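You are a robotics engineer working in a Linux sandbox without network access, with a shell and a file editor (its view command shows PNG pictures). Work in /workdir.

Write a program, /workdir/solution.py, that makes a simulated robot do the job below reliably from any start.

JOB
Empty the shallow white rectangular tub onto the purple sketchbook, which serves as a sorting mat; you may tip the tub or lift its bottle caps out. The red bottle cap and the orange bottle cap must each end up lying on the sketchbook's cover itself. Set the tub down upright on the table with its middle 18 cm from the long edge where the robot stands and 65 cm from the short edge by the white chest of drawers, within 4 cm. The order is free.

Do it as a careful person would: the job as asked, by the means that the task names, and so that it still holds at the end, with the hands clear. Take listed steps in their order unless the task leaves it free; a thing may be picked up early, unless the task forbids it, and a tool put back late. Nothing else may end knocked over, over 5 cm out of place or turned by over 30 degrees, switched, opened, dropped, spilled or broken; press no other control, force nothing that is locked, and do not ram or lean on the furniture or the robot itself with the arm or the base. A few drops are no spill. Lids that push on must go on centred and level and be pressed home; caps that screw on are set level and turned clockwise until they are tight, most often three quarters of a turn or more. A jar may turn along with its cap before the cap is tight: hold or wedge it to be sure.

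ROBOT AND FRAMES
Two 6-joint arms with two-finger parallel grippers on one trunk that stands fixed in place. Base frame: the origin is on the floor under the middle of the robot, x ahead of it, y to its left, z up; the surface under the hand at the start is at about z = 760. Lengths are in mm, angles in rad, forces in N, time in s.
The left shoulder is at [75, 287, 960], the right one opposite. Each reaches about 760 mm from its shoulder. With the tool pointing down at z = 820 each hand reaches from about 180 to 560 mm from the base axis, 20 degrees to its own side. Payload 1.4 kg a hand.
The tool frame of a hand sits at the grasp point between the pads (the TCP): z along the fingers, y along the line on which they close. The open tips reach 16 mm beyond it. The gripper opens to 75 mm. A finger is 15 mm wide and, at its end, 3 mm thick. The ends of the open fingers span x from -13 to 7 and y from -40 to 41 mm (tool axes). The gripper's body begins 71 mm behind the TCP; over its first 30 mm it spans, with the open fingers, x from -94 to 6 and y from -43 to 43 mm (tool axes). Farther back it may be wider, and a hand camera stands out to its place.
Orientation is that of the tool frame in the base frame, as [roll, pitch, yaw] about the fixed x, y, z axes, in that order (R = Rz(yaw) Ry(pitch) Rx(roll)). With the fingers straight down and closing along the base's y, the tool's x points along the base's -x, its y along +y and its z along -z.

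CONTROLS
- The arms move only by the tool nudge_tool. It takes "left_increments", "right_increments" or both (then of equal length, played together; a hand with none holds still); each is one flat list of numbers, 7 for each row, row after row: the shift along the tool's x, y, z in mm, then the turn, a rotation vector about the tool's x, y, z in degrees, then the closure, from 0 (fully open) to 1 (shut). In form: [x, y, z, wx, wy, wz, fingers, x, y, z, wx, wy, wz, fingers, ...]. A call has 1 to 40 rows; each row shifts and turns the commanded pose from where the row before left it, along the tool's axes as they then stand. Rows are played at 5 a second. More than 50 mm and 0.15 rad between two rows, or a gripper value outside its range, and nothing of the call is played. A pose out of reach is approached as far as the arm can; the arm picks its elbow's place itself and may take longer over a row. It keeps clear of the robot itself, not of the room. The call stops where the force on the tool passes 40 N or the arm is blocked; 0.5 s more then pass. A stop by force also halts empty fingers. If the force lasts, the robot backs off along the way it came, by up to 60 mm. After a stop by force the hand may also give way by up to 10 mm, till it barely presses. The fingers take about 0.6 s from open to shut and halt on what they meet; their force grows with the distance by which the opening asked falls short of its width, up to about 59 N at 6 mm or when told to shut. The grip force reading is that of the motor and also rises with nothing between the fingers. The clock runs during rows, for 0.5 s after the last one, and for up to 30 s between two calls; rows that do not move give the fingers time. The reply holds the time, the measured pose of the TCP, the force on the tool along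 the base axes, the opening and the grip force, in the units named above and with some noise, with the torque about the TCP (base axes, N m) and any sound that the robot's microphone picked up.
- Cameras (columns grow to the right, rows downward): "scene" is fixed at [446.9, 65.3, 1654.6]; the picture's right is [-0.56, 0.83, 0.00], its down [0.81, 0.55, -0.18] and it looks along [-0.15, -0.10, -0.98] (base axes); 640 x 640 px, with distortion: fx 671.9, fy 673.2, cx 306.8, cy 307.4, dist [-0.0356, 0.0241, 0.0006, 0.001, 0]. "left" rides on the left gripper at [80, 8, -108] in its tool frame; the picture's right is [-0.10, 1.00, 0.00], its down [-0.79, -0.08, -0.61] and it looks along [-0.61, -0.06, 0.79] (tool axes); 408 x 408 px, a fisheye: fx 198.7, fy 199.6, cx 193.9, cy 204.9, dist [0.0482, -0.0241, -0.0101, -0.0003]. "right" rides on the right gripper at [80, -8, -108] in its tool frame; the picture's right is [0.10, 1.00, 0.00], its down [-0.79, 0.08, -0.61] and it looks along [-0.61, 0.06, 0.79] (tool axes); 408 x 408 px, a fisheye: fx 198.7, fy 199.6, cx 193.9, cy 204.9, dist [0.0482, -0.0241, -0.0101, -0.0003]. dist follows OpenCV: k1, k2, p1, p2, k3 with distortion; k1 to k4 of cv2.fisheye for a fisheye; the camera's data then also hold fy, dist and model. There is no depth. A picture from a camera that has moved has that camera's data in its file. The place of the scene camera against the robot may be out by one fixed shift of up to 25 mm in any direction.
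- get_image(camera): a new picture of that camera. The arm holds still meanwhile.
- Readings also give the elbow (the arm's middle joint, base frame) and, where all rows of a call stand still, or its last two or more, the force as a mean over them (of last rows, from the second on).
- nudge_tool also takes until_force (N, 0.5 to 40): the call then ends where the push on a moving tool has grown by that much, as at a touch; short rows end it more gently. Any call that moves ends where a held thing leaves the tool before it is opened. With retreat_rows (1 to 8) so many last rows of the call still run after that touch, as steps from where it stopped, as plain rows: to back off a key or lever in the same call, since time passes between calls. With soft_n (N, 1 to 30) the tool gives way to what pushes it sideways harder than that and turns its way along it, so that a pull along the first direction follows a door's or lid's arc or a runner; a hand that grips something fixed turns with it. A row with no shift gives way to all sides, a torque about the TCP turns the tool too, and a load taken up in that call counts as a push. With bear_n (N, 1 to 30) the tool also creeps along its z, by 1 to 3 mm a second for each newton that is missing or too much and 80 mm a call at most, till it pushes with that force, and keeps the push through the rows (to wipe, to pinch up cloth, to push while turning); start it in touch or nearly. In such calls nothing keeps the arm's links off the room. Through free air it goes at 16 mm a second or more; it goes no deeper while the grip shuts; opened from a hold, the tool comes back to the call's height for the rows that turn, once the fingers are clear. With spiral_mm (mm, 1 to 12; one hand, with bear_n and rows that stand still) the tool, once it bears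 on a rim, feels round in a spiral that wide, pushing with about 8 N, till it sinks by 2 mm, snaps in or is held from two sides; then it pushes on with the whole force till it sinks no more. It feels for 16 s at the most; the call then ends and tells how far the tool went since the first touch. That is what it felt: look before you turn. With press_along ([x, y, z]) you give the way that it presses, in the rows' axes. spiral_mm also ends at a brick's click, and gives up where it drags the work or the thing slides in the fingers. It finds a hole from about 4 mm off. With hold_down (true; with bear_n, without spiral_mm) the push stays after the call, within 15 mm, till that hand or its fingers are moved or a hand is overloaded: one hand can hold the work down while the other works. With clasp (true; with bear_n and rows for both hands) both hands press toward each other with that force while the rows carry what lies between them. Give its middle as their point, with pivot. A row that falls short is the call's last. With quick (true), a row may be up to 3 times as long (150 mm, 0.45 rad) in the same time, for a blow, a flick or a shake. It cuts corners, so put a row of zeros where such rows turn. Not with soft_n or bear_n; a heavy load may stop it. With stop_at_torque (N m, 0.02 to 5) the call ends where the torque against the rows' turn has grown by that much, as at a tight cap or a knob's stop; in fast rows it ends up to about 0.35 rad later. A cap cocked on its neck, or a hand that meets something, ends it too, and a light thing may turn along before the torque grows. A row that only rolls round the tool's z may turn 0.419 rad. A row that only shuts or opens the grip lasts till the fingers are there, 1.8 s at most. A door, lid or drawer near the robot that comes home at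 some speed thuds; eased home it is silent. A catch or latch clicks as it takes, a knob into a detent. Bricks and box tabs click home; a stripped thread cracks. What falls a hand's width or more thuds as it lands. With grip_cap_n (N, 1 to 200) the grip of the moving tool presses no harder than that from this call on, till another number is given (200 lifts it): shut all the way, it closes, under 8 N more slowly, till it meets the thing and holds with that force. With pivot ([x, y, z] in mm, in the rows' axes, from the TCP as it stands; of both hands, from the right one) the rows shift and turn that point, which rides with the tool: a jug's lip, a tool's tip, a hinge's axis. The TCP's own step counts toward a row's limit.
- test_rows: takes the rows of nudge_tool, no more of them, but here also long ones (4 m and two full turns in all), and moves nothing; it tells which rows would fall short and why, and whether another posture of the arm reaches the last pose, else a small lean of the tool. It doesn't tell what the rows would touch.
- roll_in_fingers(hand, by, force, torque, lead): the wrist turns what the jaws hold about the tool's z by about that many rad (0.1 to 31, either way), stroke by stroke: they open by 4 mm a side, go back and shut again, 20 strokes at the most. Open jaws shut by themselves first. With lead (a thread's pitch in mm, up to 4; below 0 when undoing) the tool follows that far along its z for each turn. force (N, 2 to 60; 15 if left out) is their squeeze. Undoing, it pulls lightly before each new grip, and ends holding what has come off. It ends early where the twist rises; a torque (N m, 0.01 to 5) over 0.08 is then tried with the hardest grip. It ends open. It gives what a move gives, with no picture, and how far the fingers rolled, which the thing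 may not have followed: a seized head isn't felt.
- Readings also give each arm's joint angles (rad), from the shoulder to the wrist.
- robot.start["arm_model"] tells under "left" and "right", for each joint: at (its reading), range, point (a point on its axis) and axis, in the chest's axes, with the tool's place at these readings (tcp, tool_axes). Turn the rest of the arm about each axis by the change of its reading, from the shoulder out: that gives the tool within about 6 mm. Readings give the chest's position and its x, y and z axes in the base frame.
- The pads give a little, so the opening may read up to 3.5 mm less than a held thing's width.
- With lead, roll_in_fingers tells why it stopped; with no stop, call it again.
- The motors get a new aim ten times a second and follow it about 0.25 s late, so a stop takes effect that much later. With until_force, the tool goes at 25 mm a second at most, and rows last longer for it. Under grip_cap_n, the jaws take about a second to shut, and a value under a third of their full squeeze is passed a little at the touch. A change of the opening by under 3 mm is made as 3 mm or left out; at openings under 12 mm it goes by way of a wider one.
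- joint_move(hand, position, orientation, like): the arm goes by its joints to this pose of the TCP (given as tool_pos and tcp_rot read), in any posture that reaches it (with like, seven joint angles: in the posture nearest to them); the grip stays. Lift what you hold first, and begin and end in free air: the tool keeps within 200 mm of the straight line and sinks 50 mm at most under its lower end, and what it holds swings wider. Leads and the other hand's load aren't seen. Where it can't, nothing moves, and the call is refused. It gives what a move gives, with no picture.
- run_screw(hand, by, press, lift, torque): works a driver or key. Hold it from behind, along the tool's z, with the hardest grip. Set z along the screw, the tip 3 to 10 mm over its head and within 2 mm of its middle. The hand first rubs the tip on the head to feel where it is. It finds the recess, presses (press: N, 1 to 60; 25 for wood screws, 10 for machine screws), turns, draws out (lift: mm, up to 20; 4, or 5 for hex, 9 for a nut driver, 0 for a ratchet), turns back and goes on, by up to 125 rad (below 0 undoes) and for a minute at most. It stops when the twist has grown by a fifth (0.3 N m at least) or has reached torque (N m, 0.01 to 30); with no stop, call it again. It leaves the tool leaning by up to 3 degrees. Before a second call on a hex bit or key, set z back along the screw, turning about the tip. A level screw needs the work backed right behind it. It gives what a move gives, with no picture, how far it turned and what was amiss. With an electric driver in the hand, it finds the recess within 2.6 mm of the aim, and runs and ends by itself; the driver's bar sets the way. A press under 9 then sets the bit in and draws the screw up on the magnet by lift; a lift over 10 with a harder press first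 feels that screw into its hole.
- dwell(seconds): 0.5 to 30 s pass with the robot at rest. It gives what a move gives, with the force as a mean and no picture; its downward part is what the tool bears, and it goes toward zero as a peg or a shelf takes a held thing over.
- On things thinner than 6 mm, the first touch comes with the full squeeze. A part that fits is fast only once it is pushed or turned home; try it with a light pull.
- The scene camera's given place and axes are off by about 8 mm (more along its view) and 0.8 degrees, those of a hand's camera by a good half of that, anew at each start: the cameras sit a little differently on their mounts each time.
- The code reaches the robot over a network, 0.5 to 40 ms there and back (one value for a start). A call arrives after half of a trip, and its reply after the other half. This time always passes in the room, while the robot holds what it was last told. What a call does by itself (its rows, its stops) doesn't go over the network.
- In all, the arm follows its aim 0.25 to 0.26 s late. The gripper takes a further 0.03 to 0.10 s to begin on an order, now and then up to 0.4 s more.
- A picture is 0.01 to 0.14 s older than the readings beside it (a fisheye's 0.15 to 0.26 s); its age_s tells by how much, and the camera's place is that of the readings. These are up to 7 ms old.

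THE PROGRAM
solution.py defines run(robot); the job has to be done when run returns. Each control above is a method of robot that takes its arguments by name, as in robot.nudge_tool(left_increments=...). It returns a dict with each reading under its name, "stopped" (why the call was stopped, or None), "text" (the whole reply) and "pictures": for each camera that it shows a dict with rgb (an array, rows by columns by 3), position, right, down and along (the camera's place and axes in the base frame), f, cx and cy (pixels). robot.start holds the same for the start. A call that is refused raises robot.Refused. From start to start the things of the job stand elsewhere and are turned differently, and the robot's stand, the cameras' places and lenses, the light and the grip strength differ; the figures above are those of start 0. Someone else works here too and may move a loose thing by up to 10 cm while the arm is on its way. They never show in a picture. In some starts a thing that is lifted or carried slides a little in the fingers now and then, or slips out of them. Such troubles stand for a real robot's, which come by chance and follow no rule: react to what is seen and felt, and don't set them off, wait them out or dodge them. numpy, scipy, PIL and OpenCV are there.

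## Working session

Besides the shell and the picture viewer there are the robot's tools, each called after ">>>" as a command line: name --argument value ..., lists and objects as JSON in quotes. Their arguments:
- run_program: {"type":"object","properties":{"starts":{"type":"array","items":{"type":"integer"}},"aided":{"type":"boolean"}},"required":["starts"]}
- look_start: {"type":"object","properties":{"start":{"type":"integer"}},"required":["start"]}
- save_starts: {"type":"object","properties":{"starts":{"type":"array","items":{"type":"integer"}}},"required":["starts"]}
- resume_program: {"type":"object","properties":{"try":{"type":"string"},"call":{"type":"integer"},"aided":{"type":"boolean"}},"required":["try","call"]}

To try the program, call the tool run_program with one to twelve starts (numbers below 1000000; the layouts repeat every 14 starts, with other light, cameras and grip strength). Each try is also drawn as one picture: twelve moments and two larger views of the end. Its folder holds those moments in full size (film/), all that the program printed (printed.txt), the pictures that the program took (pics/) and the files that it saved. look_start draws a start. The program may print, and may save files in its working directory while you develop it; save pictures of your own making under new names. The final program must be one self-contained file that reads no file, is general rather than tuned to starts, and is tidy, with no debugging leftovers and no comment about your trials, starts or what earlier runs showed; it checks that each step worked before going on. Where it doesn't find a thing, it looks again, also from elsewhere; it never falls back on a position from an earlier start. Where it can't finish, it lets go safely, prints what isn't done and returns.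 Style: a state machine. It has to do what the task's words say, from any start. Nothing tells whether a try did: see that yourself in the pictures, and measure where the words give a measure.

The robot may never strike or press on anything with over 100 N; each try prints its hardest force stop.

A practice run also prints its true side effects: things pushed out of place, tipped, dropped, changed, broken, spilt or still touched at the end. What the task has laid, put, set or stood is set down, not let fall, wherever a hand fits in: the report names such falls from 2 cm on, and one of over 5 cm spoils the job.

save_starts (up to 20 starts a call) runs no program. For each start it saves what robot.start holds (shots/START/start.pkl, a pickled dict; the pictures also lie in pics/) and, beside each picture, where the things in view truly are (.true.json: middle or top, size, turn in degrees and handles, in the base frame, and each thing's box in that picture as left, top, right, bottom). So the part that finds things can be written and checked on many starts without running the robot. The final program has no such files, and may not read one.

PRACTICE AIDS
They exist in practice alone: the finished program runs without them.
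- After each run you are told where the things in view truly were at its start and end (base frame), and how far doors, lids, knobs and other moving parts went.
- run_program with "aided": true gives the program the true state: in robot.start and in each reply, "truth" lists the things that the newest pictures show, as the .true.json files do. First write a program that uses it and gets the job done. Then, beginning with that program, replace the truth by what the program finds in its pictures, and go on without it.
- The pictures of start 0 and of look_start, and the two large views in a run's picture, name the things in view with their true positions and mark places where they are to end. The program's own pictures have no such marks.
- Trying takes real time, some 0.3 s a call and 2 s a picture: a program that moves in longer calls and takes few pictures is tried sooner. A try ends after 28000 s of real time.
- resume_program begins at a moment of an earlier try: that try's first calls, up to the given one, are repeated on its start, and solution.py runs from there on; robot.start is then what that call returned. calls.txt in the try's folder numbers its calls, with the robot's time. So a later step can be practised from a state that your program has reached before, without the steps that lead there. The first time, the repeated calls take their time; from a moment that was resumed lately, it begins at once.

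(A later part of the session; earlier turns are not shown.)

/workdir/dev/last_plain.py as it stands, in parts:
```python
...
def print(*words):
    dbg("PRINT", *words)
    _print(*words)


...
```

View /workdir/runs/028_start104/film.png

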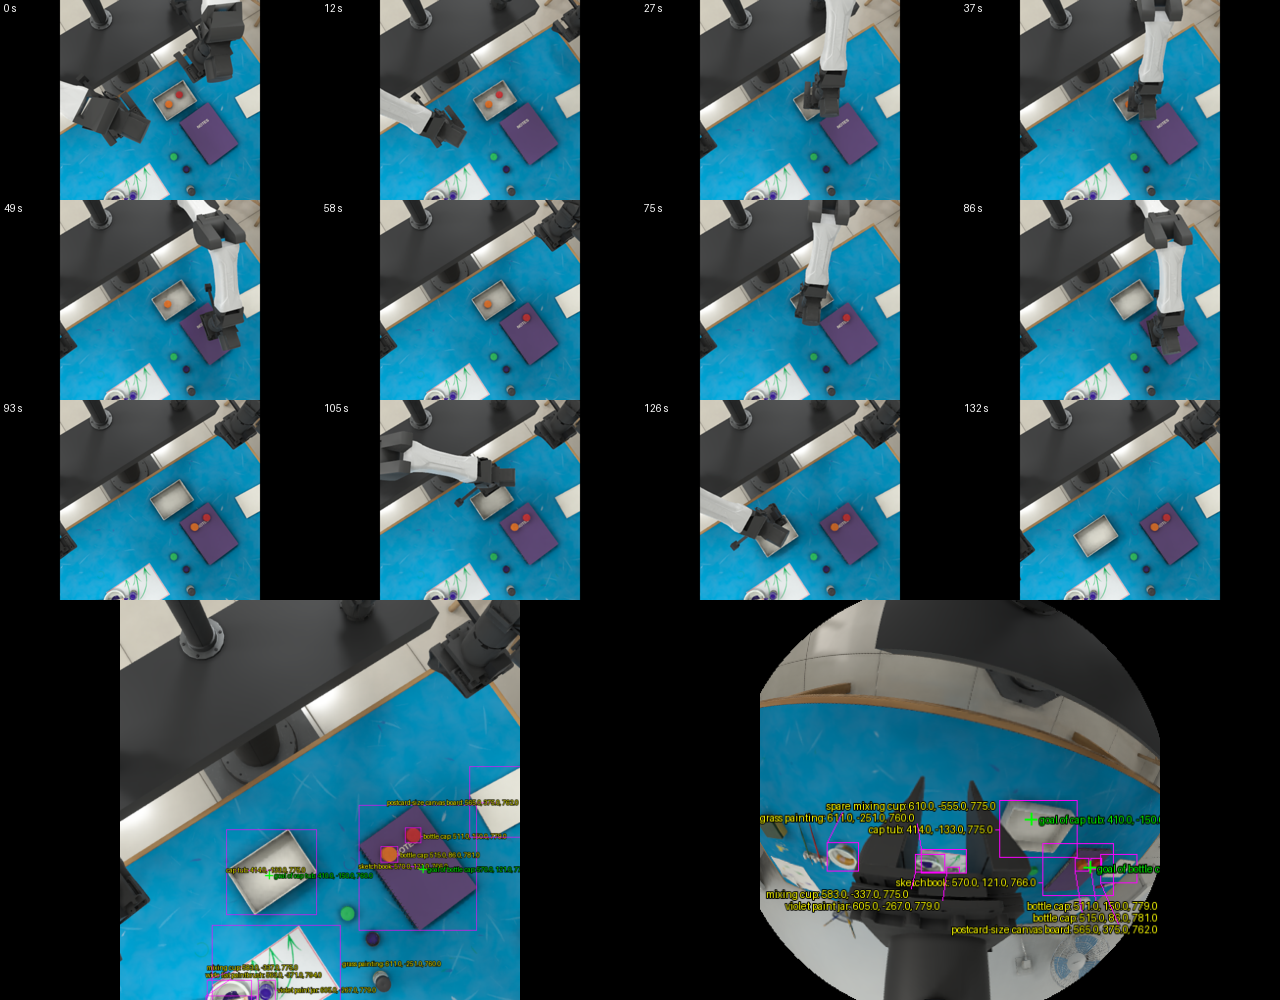

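>>> run_program --starts '[110,111,112,113,31415,271828,161803,577215,693147,414213,732050,918273]' --aided false

```text
start 110: the program ran to its end; ended at 133 s after 99 calls; force stops 0; side effects: none; picture: runs/029_start110/film.png
truly, at the start (base frame, mm): bottle cap middle [370.0, 60.0, 768.0], turned -90.0 degrees; sketchbook middle [597.0, 101.0, 766.0], turned 1.0 degrees; bottle cap middle [380.0, 0.0, 770.0], turned -90.0 degrees; cap tub middle [380.0, 30.0, 775.0], turned -90.0 degrees; craft table top [630.0, -300.0, 760.0], turned -90.0 degrees; bottle cap middle [570.0, -100.0, 766.0], turned -90.0 degrees; violet paint jar middle [605.0, -317.0, 779.0], turned -98.0 degrees; grass painting middle [611.0, -301.0, 760.0], its own corners [[537.0, -197.0, 760.0], [540.0, -408.0, 760.0], [688.0, -405.0, 760.0], [687.0, -195.0, 760.0]], 100% lying open; wide flat paintbrush middle [563.0, -421.0, 794.0], turned 66.0 degrees; mixing cup middle [583.0, -387.0, 775.0], turned -90.0 degrees; paint jar lid middle [640.0, -85.0, 765.0], turned -70.0 degrees; postcard-size canvas board middle [565.0, 325.0, 762.0], turned -95.0 degrees; paint jar lid middle [715.0, -115.0, 794.0], turned -80.0 degrees; white paint jar middle [715.0, -115.0, 779.0], turned -80.0 degrees
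truly, at the end (base frame, mm): bottle cap middle [569.0, 146.0, 779.0], turned -63.0 degrees; sketchbook middle [597.0, 101.0, 766.0], turned 1.0 degrees; bottle cap middle [570.0, 63.0, 781.0], turned -54.0 degrees; cap tub middle [407.0, -217.0, 775.0], turned -89.0 degrees; craft table top [630.0, -300.0, 760.0], turned -90.0 degrees; wide flat paintbrush middle [563.0, -421.0, 794.0], turned 66.0 degrees; postcard-size canvas board middle [565.0, 325.0, 762.0], turned -95.0 degrees; mixing cup middle [583.0, -387.0, 775.0], turned -90.0 degrees; violet paint jar middle [605.0, -317.0, 779.0], turned -98.0 degrees; grass painting middle [611.0, -301.0, 760.0], its own corners [[537.0, -197.0, 760.0], [540.0, -408.0, 760.0], [688.0, -405.0, 760.0], [687.0, -195.0, 760.0]], 100% lying open; bottle cap middle [570.0, -100.0, 766.0], turned -90.0 degrees; sketch pen middle [670.0, 346.0, 765.0], turned 5.0 degrees
truly, parts that move: pen drawer slides from 0 (shut) to 320 (open) mm: 0 at the start, 0 to 0 on the way, 0 at the end; desk fan speed dial turns from 0 (shut) to 120 (open) degrees: 0 at the start, 0 to 0 on the way, 0 at the end
the tub's place is at [ 409. -207.]
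done: both caps lie on the sketchbook, the tub stands 2 mm from its place

start 111: the program ran to its end; ended at 141 s after 105 calls; force stops 0; side effects: none; picture: runs/029_start111/film.png
truly, at the start (base frame, mm): bottle cap middle [370.0, 110.0, 768.0], turned -90.0 degrees; sketchbook middle [584.0, 117.0, 766.0], turned -179.0 degrees; bottle cap middle [380.0, 50.0, 770.0], turned -90.0 degrees; cap tub middle [380.0, 80.0, 775.0], turned -90.0 degrees; craft table top [630.0, -250.0, 760.0], turned -90.0 degrees; bottle cap middle [570.0, -50.0, 766.0], turned -90.0 degrees; paint jar lid middle [640.0, -35.0, 765.0], turned -70.0 degrees; violet paint jar middle [605.0, -267.0, 779.0], turned -98.0 degrees; grass painting middle [611.0, -251.0, 760.0], its own corners [[537.0, -147.0, 760.0], [540.0, -358.0, 760.0], [688.0, -355.0, 760.0], [687.0, -145.0, 760.0]], 100% lying open; mixing cup middle [583.0, -337.0, 775.0], turned -90.0 degrees; wide flat paintbrush middle [563.0, -371.0, 794.0], turned 66.0 degrees; paint jar lid middle [715.0, -65.0, 794.0], turned -80.0 degrees; postcard-size canvas board middle [565.0, 375.0, 762.0], turned -95.0 degrees; white paint jar middle [715.0, -65.0, 779.0], turned -80.0 degrees
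truly, at the end (base frame, mm): bottle cap middle [555.0, 151.0, 779.0], turned -107.0 degrees; sketchbook middle [585.0, 118.0, 766.0], turned -179.0 degrees; bottle cap middle [554.0, 75.0, 781.0], turned -66.0 degrees; cap tub middle [409.0, -138.0, 775.0], turned -91.0 degrees; craft table top [630.0, -250.0, 760.0], turned -90.0 degrees; wide flat paintbrush middle [563.0, -371.0, 794.0], turned 66.0 degrees; postcard-size canvas board middle [565.0, 375.0, 762.0], turned -95.0 degrees; mixing cup middle [583.0, -337.0, 775.0], turned -90.0 degrees; violet paint jar middle [605.0, -267.0, 779.0], turned -98.0 degrees; grass painting middle [611.0, -251.0, 760.0], its own corners [[537.0, -147.0, 760.0], [540.0, -358.0, 760.0], [688.0, -355.0, 760.0], [687.0, -145.0, 760.0]], 100% lying open; spare mixing cup middle [610.0, -555.0, 775.0], turned -50.0 degrees
truly, parts that move: pen drawer slides from 0 (shut) to 320 (open) mm: 0 at the start, 0 to 0 on the way, 0 at the end; desk fan speed dial turns from 0 (shut) to 120 (open) degrees: 0 at the start, 0 to 0 on the way, 0 at the end
the tub's place is at [ 409. -140.]
done: both caps lie on the sketchbook, the tub stands 2 mm from its place

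start 112: the program ran to its end; ended at 136 s after 101 calls; force stops 0; side effects: none; picture: runs/029_start112/film.png
truly, at the start (base frame, mm): bottle cap middle [370.0, 60.0, 768.0], turned -90.0 degrees; sketchbook middle [581.0, 72.0, 766.0], turned 171.0 degrees; bottle cap middle [380.0, 0.0, 770.0], turned -90.0 degrees; cap tub middle [380.0, 30.0, 775.0], turned -90.0 degrees; craft table top [630.0, -300.0, 760.0], turned -90.0 degrees; bottle cap middle [570.0, -100.0, 766.0], turned -90.0 degrees; postcard-size canvas board middle [565.0, 325.0, 762.0], turned -95.0 degrees; violet paint jar middle [605.0, -317.0, 779.0], turned -98.0 degrees; paint jar lid middle [640.0, -85.0, 765.0], turned -70.0 degrees; grass painting middle [611.0, -301.0, 760.0], its own corners [[537.0, -197.0, 760.0], [540.0, -408.0, 760.0], [688.0, -405.0, 760.0], [687.0, -195.0, 760.0]], 100% lying open; wide flat paintbrush middle [563.0, -421.0, 794.0], turned 66.0 degrees; mixing cup middle [583.0, -387.0, 775.0], turned -90.0 degrees
truly, at the end (base frame, mm): bottle cap middle [561.0, 124.0, 779.0], turned -109.0 degrees; sketchbook middle [581.0, 72.0, 766.0], turned 172.0 degrees; bottle cap middle [549.0, 57.0, 781.0], turned -71.0 degrees; cap tub middle [413.0, -204.0, 775.0], turned -90.0 degrees; craft table top [630.0, -300.0, 760.0], turned -90.0 degrees; wide flat paintbrush middle [563.0, -421.0, 794.0], turned 66.0 degrees; postcard-size canvas board middle [565.0, 325.0, 762.0], turned -95.0 degrees; mixing cup middle [583.0, -387.0, 775.0], turned -90.0 degrees; violet paint jar middle [605.0, -317.0, 779.0], turned -98.0 degrees; grass painting middle [611.0, -301.0, 760.0], its own corners [[537.0, -197.0, 760.0], [540.0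, -408.0, 760.0], [688.0, -405.0, 760.0], [687.0, -195.0, 760.0]], 100% lying open; bottle cap middle [570.0, -100.0, 766.0], turned -90.0 degrees; sketch pen middle [670.0, 346.0, 765.0], turned 5.0 degrees
truly, parts that move: pen drawer slides from 0 (shut) to 320 (open) mm: 0 at the start, 0 to 0 on the way, 0 at the end; desk fan speed dial turns from 0 (shut) to 120 (open) degrees: 0 at the start, 0 to 0 on the way, 0 at the end; desk fan vanes turns from 0 (shut) to 180 (open) degrees: 0 at the start, 0 to 0 on the way, 0 at the end
the tub's place is at [ 406. -202.]
done: both caps lie on the sketchbook, the tub stands 2 mm from its place

start 113: the program ran to its end; ended at 136 s after 105 calls; force stops 0; side effects: none; picture: runs/029_start113/film.png
truly, at the start (base frame, mm): bottle cap middle [320.0, 60.0, 768.0], turned -90.0 degrees; sketchbook middle [546.0, 107.0, 766.0], turned -178.0 degrees; bottle cap middle [330.0, 0.0, 770.0], turned -90.0 degrees; cap tub middle [330.0, 30.0, 775.0], turned -90.0 degrees; craft table top [580.0, -300.0, 760.0], turned -90.0 degrees; bottle cap middle [520.0, -100.0, 766.0], turned -90.0 degrees; violet paint jar middle [555.0, -317.0, 779.0], turned -98.0 degrees; grass painting middle [561.0, -301.0, 760.0], its own corners [[487.0, -197.0, 760.0], [490.0, -408.0, 760.0], [638.0, -405.0, 760.0], [637.0, -195.0, 760.0]], 100% lying open; paint jar lid middle [590.0, -85.0, 765.0], turned -70.0 degrees; mixing cup middle [533.0, -387.0, 775.0], turned -90.0 degrees; wide flat paintbrush middle [513.0, -421.0, 794.0], turned 66.0 degrees; postcard-size canvas board middle [515.0, 325.0, 762.0], turned -95.0 degrees; paint jar lid middle [665.0, -115.0, 794.0], turned -80.0 degrees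; white paint jar middle [665.0, -115.0, 779.0], turned -80.0 degrees; pen cap middle [625.0, 293.0, 766.0], turned 5.0 degrees; sketch pen middle [620.0, 346.0, 765.0], turned 5.0 degrees
truly, at the end (base frame, mm): bottle cap middle [512.0, 161.0, 779.0], turned -67.0 degrees; sketchbook middle [546.0, 107.0, 766.0], turned -178.0 degrees; bottle cap middle [514.0, 81.0, 781.0], turned -47.0 degrees; cap tub middle [355.0, -209.0, 775.0], turned -90.0 degrees; craft table top [580.0, -300.0, 760.0], turned -90.0 degrees; wide flat paintbrush middle [513.0, -421.0, 794.0], turned 66.0 degrees; postcard-size canvas board middle [515.0, 325.0, 762.0], turned -95.0 degrees; mixing cup middle [533.0, -387.0, 775.0], turned -90.0 degrees; violet paint jar middle [555.0, -317.0, 779.0], turned -98.0 degrees; grass painting middle [561.0, -301.0, 760.0], its own corners [[487.0, -197.0, 760.0], [490.0, -408.0, 760.0], [638.0, -405.0, 760.0], [637.0, -195.0, 760.0]], 100% lying open; bottle cap middle [520.0, -100.0, 766.0], turned -90.0 degrees; sketch pen middle [620.0, 346.0, 765.0], turned 5.0 degrees; pen cap middle [625.0, 293.0, 766.0], turned 5.0 degrees; spare mixing cup middle [560.0, -605.0, 775.0], turned -50.0 degrees
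truly, parts that move: desk fan speed dial turns from 0 (shut) to 120 (open) degrees: 0 at the start, 0 to 0 on the way, 0 at the end
the tub's place is at [ 357. -196.]
done: both caps lie on the sketchbook, the tub stands 5 mm from its place

start 31415: the program ran to its end; ended at 135 s after 101 calls; force stops 0; side effects: none; picture: runs/029_start31415/film.png
truly, at the start (base frame, mm): bottle cap middle [370.0, 110.0, 768.0], turned -90.0 degrees; sketchbook middle [584.0, 117.0, 766.0], turned -179.0 degrees; bottle cap middle [380.0, 50.0, 770.0], turned -90.0 degrees; cap tub middle [380.0, 80.0, 775.0], turned -90.0 degrees; craft table top [630.0, -250.0, 760.0], turned -90.0 degrees; bottle cap middle [570.0, -50.0, 766.0], turned -90.0 degrees; postcard-size canvas board middle [565.0, 375.0, 762.0], turned -95.0 degrees; paint jar lid middle [640.0, -35.0, 765.0], turned -70.0 degrees; violet paint jar middle [605.0, -267.0, 779.0], turned -98.0 degrees; grass painting middle [611.0, -250.0, 760.0], its own corners [[537.0, -147.0, 760.0], [540.0, -358.0, 760.0], [688.0, -354.0, 760.0], [687.0, -145.0, 760.0]], 100% lying open; pen cap middle [675.0, 343.0, 766.0], turned 5.0 degrees; wide flat paintbrush middle [563.0, -371.0, 794.0], turned 66.0 degrees; mixing cup middle [583.0, -337.0, 775.0], turned -90.0 degrees; sketch pen middle [670.0, 396.0, 765.0], turned 5.0 degrees; paint jar lid middle [715.0, -65.0, 794.0], turned -80.0 degrees; white paint jar middle [715.0, -65.0, 779.0], turned -80.0 degrees
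truly, at the end (base frame, mm): bottle cap middle [549.0, 154.0, 779.0], turned -66.0 degrees; sketchbook middle [584.0, 118.0, 766.0], turned -179.0 degrees; bottle cap middle [550.0, 74.0, 781.0], turned -55.0 degrees; cap tub middle [409.0, -136.0, 775.0], turned -90.0 degrees; craft table top [630.0, -250.0, 760.0], turned -90.0 degrees; wide flat paintbrush middle [563.0, -371.0, 794.0], turned 66.0 degrees; postcard-size canvas board middle [565.0, 375.0, 762.0], turned -95.0 degrees; mixing cup middle [583.0, -337.0, 775.0], turned -90.0 degrees; violet paint jar middle [605.0, -267.0, 779.0], turned -98.0 degrees; grass painting middle [611.0, -250.0, 760.0], its own corners [[537.0, -147.0, 760.0], [540.0, -358.0, 760.0], [688.0, -354.0, 760.0], [687.0, -145.0, 760.0]], 100% lying open; spare mixing cup middle [610.0, -555.0, 775.0], turned -50.0 degrees
truly, parts that move: pen drawer slides from 0 (shut) to 320 (open) mm: 0 at the start, 0 to 0 on the way, 0 at the end; desk fan speed dial turns from 0 (shut) to 120 (open) degrees: 0 at the start, 0 to 0 on the way, 0 at the end
the tub's place is at [ 408. -140.]
done: both caps lie on the sketchbook, the tub stands 4 mm from its place

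start 271828: the program ran to its end; ended at 172 s after 128 calls; force stops 0; side effects: none; picture: runs/029_start271828/film.png
truly, at the start (base frame, mm): bottle cap middle [370.0, 160.0, 768.0], turned -90.0 degrees; sketchbook middle [573.0, 190.0, 766.0], turned 1.0 degrees; bottle cap middle [380.0, 100.0, 770.0], turned -90.0 degrees; cap tub middle [380.0, 130.0, 775.0], turned -90.0 degrees; craft table top [630.0, -200.0, 760.0], turned -90.0 degrees; bottle cap middle [570.0, 0.0, 766.0], turned -90.0 degrees; violet paint jar middle [605.0, -217.0, 779.0], turned -98.0 degrees; grass painting middle [611.0, -201.0, 760.0], its own corners [[537.0, -97.0, 760.0], [540.0, -308.0, 760.0], [688.0, -305.0, 760.0], [687.0, -95.0, 760.0]], 100% lying open; wide flat paintbrush middle [563.0, -321.0, 794.0], turned 66.0 degrees; mixing cup middle [583.0, -287.0, 775.0], turned -90.0 degrees; paint jar lid middle [640.0, 15.0, 765.0], turned -70.0 degrees; postcard-size canvas board middle [565.0, 425.0, 762.0], turned -95.0 degrees; paint jar lid middle [715.0, -15.0, 794.0], turned -80.0 degrees; white paint jar middle [715.0, -15.0, 779.0], turned -80.0 degrees; pen cap middle [675.0, 393.0, 766.0], turned 5.0 degrees
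truly, at the end (base frame, mm): bottle cap middle [550.0, 237.0, 779.0], turned -57.0 degrees; sketchbook middle [573.0, 190.0, 766.0], turned 1.0 degrees; bottle cap middle [545.0, 171.0, 781.0], turned -36.0 degrees; cap tub middle [407.0, -102.0, 775.0], turned -92.0 degrees; craft table top [630.0, -200.0, 760.0], turned -90.0 degrees; wide flat paintbrush middle [563.0, -321.0, 794.0], turned 66.0 degrees; postcard-size canvas board middle [565.0, 425.0, 762.0], turned -95.0 degrees; mixing cup middle [583.0, -287.0, 775.0], turned -90.0 degrees; violet paint jar middle [605.0, -217.0, 779.0], turned -98.0 degrees; grass painting middle [611.0, -201.0, 760.0], its own corners [[537.0, -97.0, 760.0], [540.0, -308.0, 760.0], [688.0, -305.0, 760.0], [687.0, -95.0, 760.0]], 100% lying open; spare mixing cup middle [610.0, -505.0, 775.0], turned -50.0 degrees
truly, parts that move: pen drawer slides from 0 (shut) to 320 (open) mm: 0 at the start, 0 to 0 on the way, 0 at the end; spare paint drawer slides from 0 (shut) to 320 (open) mm: 0 at the start, 0 to 0 on the way, 0 at the end; desk fan speed dial turns from 0 (shut) to 120 (open) degrees: 0 at the start, 0 to 0 on the way, 0 at the end
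the tub's place is at [ 406. -102.]
CARRY_TUB: the tub has slid in the fingers
done: both caps lie on the sketchbook, the tub stands 3 mm from its place

start 161803: the program ran to its end; ended at 138 s after 101 calls; force stops 0; side effects: none; picture: runs/029_start161803/film.png
truly, at the start (base frame, mm): bottle cap middle [420.0, 110.0, 768.0], turned -90.0 degrees; sketchbook middle [603.0, 106.0, 766.0], turned -177.0 degrees; bottle cap middle [430.0, 50.0, 770.0], turned -90.0 degrees; cap tub middle [430.0, 80.0, 775.0], turned -90.0 degrees; craft table top [680.0, -250.0, 760.0], turned -90.0 degrees; bottle cap middle [620.0, -50.0, 766.0], turned -90.0 degrees; postcard-size canvas board middle [615.0, 375.0, 762.0], turned -95.0 degrees; violet paint jar middle [655.0, -267.0, 779.0], turned -98.0 degrees; paint jar lid middle [690.0, -35.0, 765.0], turned -70.0 degrees; grass painting middle [661.0, -250.0, 760.0], its own corners [[587.0, -147.0, 760.0], [590.0, -358.0, 760.0], [738.0, -354.0, 760.0], [737.0, -145.0, 760.0]], 100% lying open; wide flat paintbrush middle [613.0, -371.0, 794.0], turned 66.0 degrees; mixing cup middle [633.0, -337.0, 775.0], turned -90.0 degrees; pen cap middle [725.0, 343.0, 766.0], turned 5.0 degrees
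truly, at the end (base frame, mm): bottle cap middle [577.0, 145.0, 779.0], turned -106.0 degrees; sketchbook middle [603.0, 106.0, 766.0], turned -177.0 degrees; bottle cap middle [576.0, 65.0, 781.0], turned -73.0 degrees; cap tub middle [459.0, -151.0, 775.0], turned -91.0 degrees; craft table top [680.0, -250.0, 760.0], turned -90.0 degrees; wide flat paintbrush middle [613.0, -371.0, 794.0], turned 66.0 degrees; postcard-size canvas board middle [615.0, 375.0, 762.0], turned -95.0 degrees; mixing cup middle [633.0, -337.0, 775.0], turned -90.0 degrees; pen drawer middle [504.0, 130.0, 656.0], slid to 0.0 (shut 0.0, open 320.0); violet paint jar middle [655.0, -267.0, 779.0], turned -98.0 degrees
truly, parts that move: desk fan speed dial turns from 0 (shut) to 120 (open) degrees: 0 at the start, 0 to 0 on the way, 0 at the end; desk fan vanes turns from 0 (shut) to 180 (open) degrees: 0 at the start, 0 to 0 on the way, 0 at the end; pen drawer slides from 0 (shut) to 320 (open) mm: 0 at the start, 0 to 0 on the way, 0 at the end
the tub's place is at [ 459. -146.]
done: both caps lie on the sketchbook, the tub stands 3 mm from its place

start 577215: the program ran to its end; ended at 139 s after 105 calls; force stops 0; side effects: none; picture: runs/029_start577215/film.png
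truly, at the start (base frame, mm): bottle cap middle [420.0, 110.0, 768.0], turned -90.0 degrees; sketchbook middle [603.0, 95.0, 766.0], turned -89.0 degrees; bottle cap middle [430.0, 50.0, 770.0], turned -90.0 degrees; cap tub middle [430.0, 80.0, 775.0], turned -90.0 degrees; craft table top [680.0, -250.0, 760.0], turned -90.0 degrees; bottle cap middle [620.0, -50.0, 766.0], turned -90.0 degrees; postcard-size canvas board middle [615.0, 375.0, 762.0], turned -95.0 degrees; violet paint jar middle [655.0, -267.0, 779.0], turned -98.0 degrees; wide flat paintbrush middle [613.0, -371.0, 794.0], turned 66.0 degrees; grass painting middle [661.0, -251.0, 760.0], its own corners [[587.0, -147.0, 760.0], [590.0, -358.0, 760.0], [738.0, -355.0, 760.0], [737.0, -145.0, 760.0]], 100% lying open; mixing cup middle [633.0, -337.0, 775.0], turned -90.0 degrees; paint jar lid middle [690.0, -35.0, 765.0], turned -70.0 degrees
truly, at the end (base frame, mm): bottle cap middle [539.0, 117.0, 779.0], turned -81.0 degrees; sketchbook middle [603.0, 95.0, 766.0], turned -89.0 degrees; bottle cap middle [541.0, 52.0, 781.0], turned -58.0 degrees; cap tub middle [461.0, -157.0, 775.0], turned -91.0 degrees; craft table top [680.0, -250.0, 760.0], turned -90.0 degrees; wide flat paintbrush middle [613.0, -371.0, 794.0], turned 66.0 degrees; postcard-size canvas board middle [615.0, 375.0, 762.0], turned -95.0 degrees; mixing cup middle [633.0, -337.0, 775.0], turned -90.0 degrees; pen drawer middle [504.0, 130.0, 656.0], slid to 0.0 (shut 0.0, open 320.0); violet paint jar middle [655.0, -267.0, 779.0], turned -98.0 degrees
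truly, parts that move: pen drawer slides from 0 (shut) to 320 (open) mm: 0 at the start, 0 to 0 on the way, 0 at the end; desk fan speed dial turns from 0 (shut) to 120 (open) degrees: 0 at the start, 0 to 0 on the way, 0 at the end
the tub's place is at [ 459. -157.]
done: both caps lie on the sketchbook, the tub stands 13 mm from its place

start 693147: the program ran to its end; ended at 136 s after 100 calls; force stops 0; side effects: none; picture: runs/029_start693147/film.png
truly, at the start (base frame, mm): bottle cap middle [420.0, 160.0, 768.0], turned -90.0 degrees; sketchbook middle [614.0, 174.0, 766.0], turned -176.0 degrees; bottle cap middle [430.0, 100.0, 770.0], turned -90.0 degrees; cap tub middle [430.0, 130.0, 775.0], turned -90.0 degrees; craft table top [680.0, -200.0, 760.0], turned -90.0 degrees; postcard-size canvas board middle [615.0, 425.0, 762.0], turned -95.0 degrees; bottle cap middle [620.0, 0.0, 766.0], turned -90.0 degrees
truly, at the end (base frame, mm): bottle cap middle [582.0, 217.0, 779.0], turned -92.0 degrees; sketchbook middle [614.0, 174.0, 766.0], turned -176.0 degrees; bottle cap middle [589.0, 136.0, 781.0], turned -77.0 degrees; cap tub middle [459.0, -94.0, 775.0], turned -90.0 degrees; craft table top [680.0, -200.0, 760.0], turned -90.0 degrees; wide flat paintbrush middle [613.0, -321.0, 794.0], turned 66.0 degrees; postcard-size canvas board middle [615.0, 425.0, 762.0], turned -95.0 degrees; pen drawer middle [504.0, 180.0, 656.0], slid to 0.0 (shut 0.0, open 320.0); mixing cup middle [633.0, -287.0, 775.0], turned -90.0 degrees; violet paint jar middle [655.0, -217.0, 779.0], turned -98.0 degrees; spare paint drawer middle [503.0, -580.0, 656.0], slid to 0.0 (shut 0.0, open 320.0)
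truly, parts that move: spare paint drawer slides from 0 (shut) to 320 (open) mm: 0 at the start, 0 to 0 on the way, 0 at the end; desk fan speed dial turns from 0 (shut) to 120 (open) degrees: 0 at the start, 0 to 0 on the way, 0 at the end; desk fan vanes turns from 0 (shut) to 180 (open) degrees: 0 at the start, 0 to 0 on the way, 0 at the end; pen drawer slides from 0 (shut) to 320 (open) mm: 0 at the start, 0 to 0 on the way, 0 at the end
the tub's place is at [456. -97.]
done: both caps lie on the sketchbook, the tub stands 2 mm from its place

start 414213: the program ran to its end; ended at 137 s after 102 calls; force stops 0; side effects: none; picture: runs/029_start414213/film.png
truly, at the start (base frame, mm): bottle cap middle [420.0, 110.0, 768.0], turned -90.0 degrees; sketchbook middle [603.0, 95.0, 766.0], turned -89.0 degrees; bottle cap middle [430.0, 50.0, 770.0], turned -90.0 degrees; cap tub middle [430.0, 80.0, 775.0], turned -90.0 degrees; craft table top [680.0, -250.0, 760.0], turned -90.0 degrees; bottle cap middle [620.0, -50.0, 766.0], turned -90.0 degrees; violet paint jar middle [655.0, -267.0, 779.0], turned -98.0 degrees; grass painting middle [661.0, -251.0, 760.0], its own corners [[587.0, -147.0, 760.0], [590.0, -358.0, 760.0], [738.0, -355.0, 760.0], [737.0, -145.0, 760.0]], 100% lying open; paint jar lid middle [690.0, -35.0, 765.0], turned -70.0 degrees; wide flat paintbrush middle [613.0, -371.0, 794.0], turned 66.0 degrees; mixing cup middle [633.0, -337.0, 775.0], turned -90.0 degrees
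truly, at the end (base frame, mm): bottle cap middle [544.0, 120.0, 779.0], turned -64.0 degrees; sketchbook middle [603.0, 95.0, 766.0], turned -89.0 degrees; bottle cap middle [546.0, 55.0, 781.0], turned -57.0 degrees; cap tub middle [462.0, -158.0, 775.0], turned -92.0 degrees; craft table top [680.0, -250.0, 760.0], turned -90.0 degrees; wide flat paintbrush middle [613.0, -371.0, 794.0], turned 66.0 degrees; postcard-size canvas board middle [615.0, 375.0, 762.0], turned -95.0 degrees; mixing cup middle [633.0, -337.0, 775.0], turned -90.0 degrees; pen drawer middle [504.0, 130.0, 656.0], slid to 0.0 (shut 0.0, open 320.0); violet paint jar middle [655.0, -267.0, 779.0], turned -98.0 degrees
truly, parts that move: pen drawer slides from 0 (shut) to 320 (open) mm: 0 at the start, 0 to 0 on the way, 0 at the end; desk fan speed dial turns from 0 (shut) to 120 (open) degrees: 0 at the start, 0 to 0 on the way, 0 at the end
the tub's place is at [ 459. -157.]
done: both caps lie on the sketchbook, the tub stands 6 mm from its place

start 732050: the program ran to its end; ended at 137 s after 103 calls; force stops 0; side effects: none; picture: runs/029_start732050/film.png
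truly, at the start (base frame, mm): bottle cap middle [370.0, 160.0, 768.0], turned -90.0 degrees; sketchbook middle [573.0, 190.0, 766.0], turned 1.0 degrees; bottle cap middle [380.0, 100.0, 770.0], turned -90.0 degrees; cap tub middle [380.0, 130.0, 775.0], turned -90.0 degrees; craft table top [630.0, -200.0, 760.0], turned -90.0 degrees; postcard-size canvas board middle [565.0, 425.0, 762.0], turned -95.0 degrees; bottle cap middle [570.0, 0.0, 766.0], turned -90.0 degrees; paint jar lid middle [640.0, 15.0, 765.0], turned -70.0 degrees; pen cap middle [675.0, 393.0, 766.0], turned 5.0 degrees; violet paint jar middle [605.0, -217.0, 779.0], turned -98.0 degrees; wide flat paintbrush middle [563.0, -321.0, 794.0], turned 66.0 degrees; grass painting middle [611.0, -201.0, 760.0], its own corners [[537.0, -97.0, 760.0], [540.0, -308.0, 760.0], [688.0, -305.0, 760.0], [687.0, -95.0, 760.0]], 100% lying open
truly, at the end (base frame, mm): bottle cap middle [549.0, 234.0, 779.0], turned -58.0 degrees; sketchbook middle [573.0, 190.0, 766.0], turned 1.0 degrees; bottle cap middle [546.0, 153.0, 781.0], turned -38.0 degrees; cap tub middle [409.0, -102.0, 775.0], turned -90.0 degrees; craft table top [630.0, -200.0, 760.0], turned -90.0 degrees; wide flat paintbrush middle [563.0, -321.0, 794.0], turned 66.0 degrees; postcard-size canvas board middle [565.0, 425.0, 762.0], turned -95.0 degrees; mixing cup middle [583.0, -287.0, 775.0], turned -90.0 degrees; violet paint jar middle [605.0, -217.0, 779.0], turned -98.0 degrees; grass painting middle [611.0, -201.0, 760.0], its own corners [[537.0, -97.0, 760.0], [540.0, -308.0, 760.0], [688.0, -305.0, 760.0], [687.0, -95.0, 760.0]], 100% lying open; spare mixing cup middle [610.0, -505.0, 775.0], turned -50.0 degrees
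truly, parts that move: pen drawer slides from 0 (shut) to 320 (open) mm: 0 at the start, 0 to 0 on the way, 0 at the end; spare paint drawer slides from 0 (shut) to 320 (open) mm: 0 at the start, 0 to 0 on the way, 0 at the end; desk fan speed dial turns from 0 (shut) to 120 (open) degrees: 0 at the start, 0 to 0 on the way, 0 at the end
the tub's place is at [ 408. -101.]
done: both caps lie on the sketchbook, the tub stands 5 mm from its place

start 918273: the program ran to its end; ended at 137 s after 102 calls; force stops 0; side effects: none; picture: runs/029_start918273/film.png
truly, at the start (base frame, mm): bottle cap middle [370.0, 110.0, 768.0], turned -90.0 degrees; sketchbook middle [584.0, 117.0, 766.0], turned -179.0 degrees; bottle cap middle [380.0, 50.0, 770.0], turned -90.0 degrees; cap tub middle [380.0, 80.0, 775.0], turned -90.0 degrees; craft table top [630.0, -250.0, 760.0], turned -90.0 degrees; postcard-size canvas board middle [565.0, 375.0, 762.0], turned -95.0 degrees; bottle cap middle [570.0, -50.0, 766.0], turned -90.0 degrees; paint jar lid middle [640.0, -35.0, 765.0], turned -70.0 degrees; sketch pen middle [670.0, 396.0, 765.0], turned 5.0 degrees
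truly, at the end (base frame, mm): bottle cap middle [555.0, 158.0, 779.0], turned -93.0 degrees; sketchbook middle [585.0, 118.0, 766.0], turned -179.0 degrees; bottle cap middle [554.0, 78.0, 781.0], turned -66.0 degrees; cap tub middle [409.0, -137.0, 775.0], turned -90.0 degrees; craft table top [630.0, -250.0, 760.0], turned -90.0 degrees; wide flat paintbrush middle [563.0, -371.0, 794.0], turned 66.0 degrees; postcard-size canvas board middle [565.0, 375.0, 762.0], turned -95.0 degrees; mixing cup middle [583.0, -337.0, 775.0], turned -90.0 degrees; violet paint jar middle [605.0, -267.0, 779.0], turned -98.0 degrees; grass painting middle [611.0, -251.0, 760.0], its own corners [[537.0, -147.0, 760.0], [540.0, -358.0, 760.0], [688.0, -355.0, 760.0], [687.0, -145.0, 760.0]], 100% lying open; spare mixing cup middle [610.0, -555.0, 775.0], turned -50.0 degrees
truly, parts that move: pen drawer slides from 0 (shut) to 320 (open) mm: 0 at the start, 0 to 0 on the way, 0 at the end; desk fan speed dial turns from 0 (shut) to 120 (open) degrees: 0 at the start, 0 to 0 on the way, 0 at the end
the tub's place is at [ 409. -140.]
done: both caps lie on the sketchbook, the tub stands 3 mm from its place
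```

```bash
cd /workdir/runs/029_start271828 && sed -n 82,130p calls.txt | cut -c1-200; ls pics | grep png | tail -20
```

```text
82 109.7 s nudge_tool
83 110.6 s nudge_tool
84 112.1 s nudge_tool
85 113.9 s nudge_tool
86 114.8 s nudge_tool
87 115.7 s nudge_tool
88 116.7 s nudge_tool
89 119.8 s nudge_tool
90 119.8 s get_image
91 121.0 s nudge_tool
92 122.2 s nudge_tool
93 122.2 s get_image
94 124.6 s nudge_tool
95 124.6 s get_image
96 126.0 s nudge_tool
97 127.7 s nudge_tool
98 128.6 s nudge_tool
99 129.6 s nudge_tool
100 130.7 s nudge_tool
101 132.2 s nudge_tool
102 133.6 s nudge_tool
103 137.5 s nudge_tool
104 137.5 s get_image
105 143.1 s nudge_tool
106 143.1 s get_image
107 144.6 s nudge_tool
108 146.3 s nudge_tool
109 147.6 s nudge_tool
110 149.4 s nudge_tool
111 152.7 s nudge_tool
112 152.7 s get_image
113 153.9 s nudge_tool
114 155.5 s nudge_tool
115 155.5 s get_image
116 157.1 s nudge_tool
117 157.1 s get_image
118 158.6 s nudge_tool
119 160.4 s nudge_tool
120 161.3 s nudge_tool
121 162.3 s nudge_tool
122 163.2 s nudge_tool
123 164.3 s nudge_tool
124 166.1 s nudge_tool
125 167.2 s nudge_tool
126 167.2 s get_image
127 171.8 s nudge_tool
128 171.8 s get_image
035_left.png
042_left.png
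048_left.png
059_scene.png
063_left.png
066_left.png
073_left.png
080_left.png
091_scene.png
095_right.png
108_right.png
111_right.png
114_right.png
124_scene.png
126_right.png
133_right.png
137_right.png
139_right.png
149_right.png
151_scene.png
```

View /workdir/runs/029_start271828/film.png

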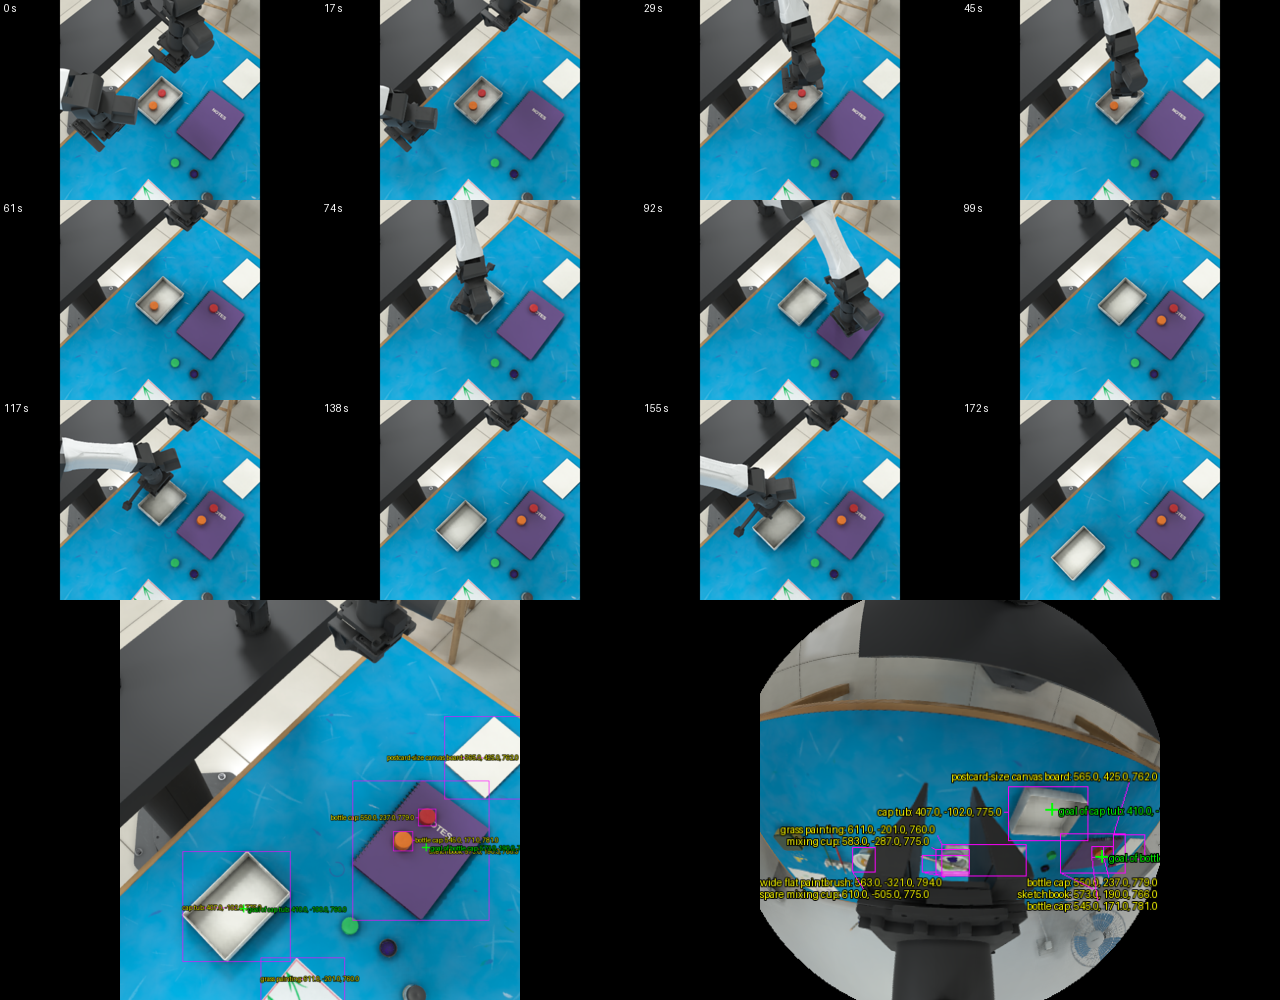

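```bash
cd /workdir/runs/029_start271828/pics && python3 -c "
from PIL import Image
n=['108','111','114','133','137','139']
ims=[Image.open(f'{k}_right.png').convert('RGB') for k in n]
m=Image.new('RGB',(408*3,408*2))
for i,im in enumerate(ims): m.paste(im,(408*(i%3),408*(i//3)))
m.save('/tmp/m.png')"
```

```text
(no output)
```

View /tmp/m.png

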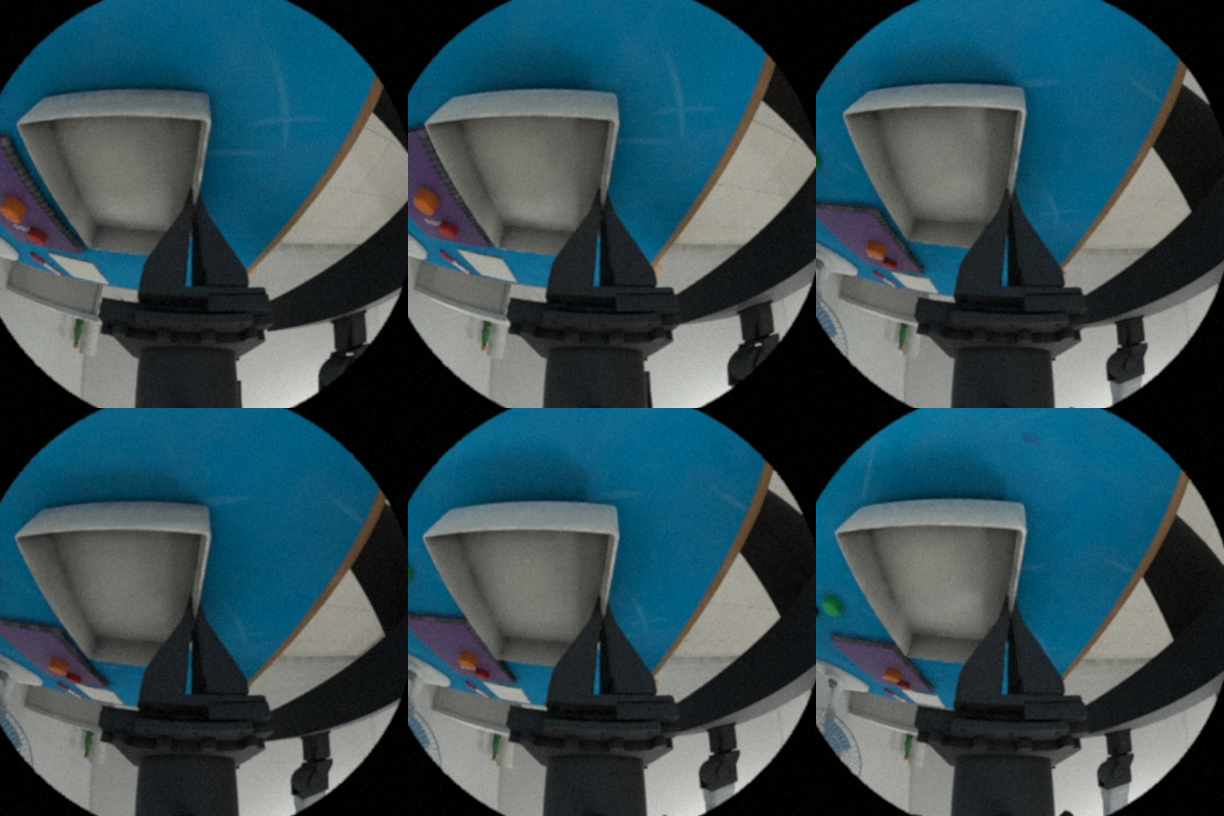

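```bash
cd /workdir && cat > /tmp/v.py <<'E'
import numpy as np
R={110:((569,146),(570,63),(597,101,1),(407,-217),(630,-300)),
111:((555,151),(554,75),(585,118,-179),(409,-138),(630,-250)),
112:((561,124),(549,57),(581,72,172),(413,-204),(630,-300)),
113:((512,161),(514,81),(546,107,-178),(355,-209),(580,-300)),
31415:((549,154),(550,74),(584,118,-179),(409,-136),(630,-250)),
271828:((550,237),(545,171),(573,190,1),(407,-102),(630,-200)),
161803:((577,145),(576,65),(603,106,-177),(459,-151),(680,-250)),
577215:((539,117),(541,52),(603,95,-89),(461,-157),(680,-250)),
693147:((582,217),(589,136),(614,174,-176),(459,-94),(680,-200)),
414213:((544,120),(546,55),(603,95,-89),(462,-158),(680,-250)),
732050:((549,234),(546,153),(573,190,1),(409,-102),(630,-200)),
918273:((555,158),(554,78),(585,118,-179),(409,-137),(630,-250))}
for s,(r,o,b,t,T) in R.items():
    a=np.radians(b[2]);ax=np.array([[np.cos(a),np.sin(a)],[-np.sin(a),np.cos(a)]])
    m=[round(min([74,105]-np.abs(ax@(np.array(c)-b[:2])))-15.5) for c in (r,o)]
    print(s,'cap margins',m,'tub err',round(np.hypot(*(np.array(t)-np.array(T)-[-220,100]))))
E
python3 /tmp/v.py; md5sum solution.py runs/029_start918273/solution.py runs/028_start100/solution.py; grep -L "^done" runs/02[89]_*/printed.txt; cat runs/02[89]_*/printed.txt | grep -v "^done\|tub's place"
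```

```text
110 cap margins [31, 31] tub err 17
111 cap margins [29, 27] tub err 12
112 cap margins [31, 29] tub err 5
113 cap margins [26, 26] tub err 10
31415 cap margins [24, 24] tub err 14
271828 cap margins [36, 30] tub err 4
161803 cap margins [35, 29] tub err 1
577215 cap margins [26, 17] tub err 7
693147 cap margins [30, 31] tub err 6
414213 cap margins [31, 20] tub err 8
732050 cap margins [35, 31] tub err 2
918273 cap margins [29, 27] tub err 13
02136720d96db7424b865785f1dce347  solution.py
02136720d96db7424b865785f1dce347  runs/029_start918273/solution.py
02136720d96db7424b865785f1dce347  runs/028_start100/solution.py
CARRY_TUB: the tub has slid in the fingers
```

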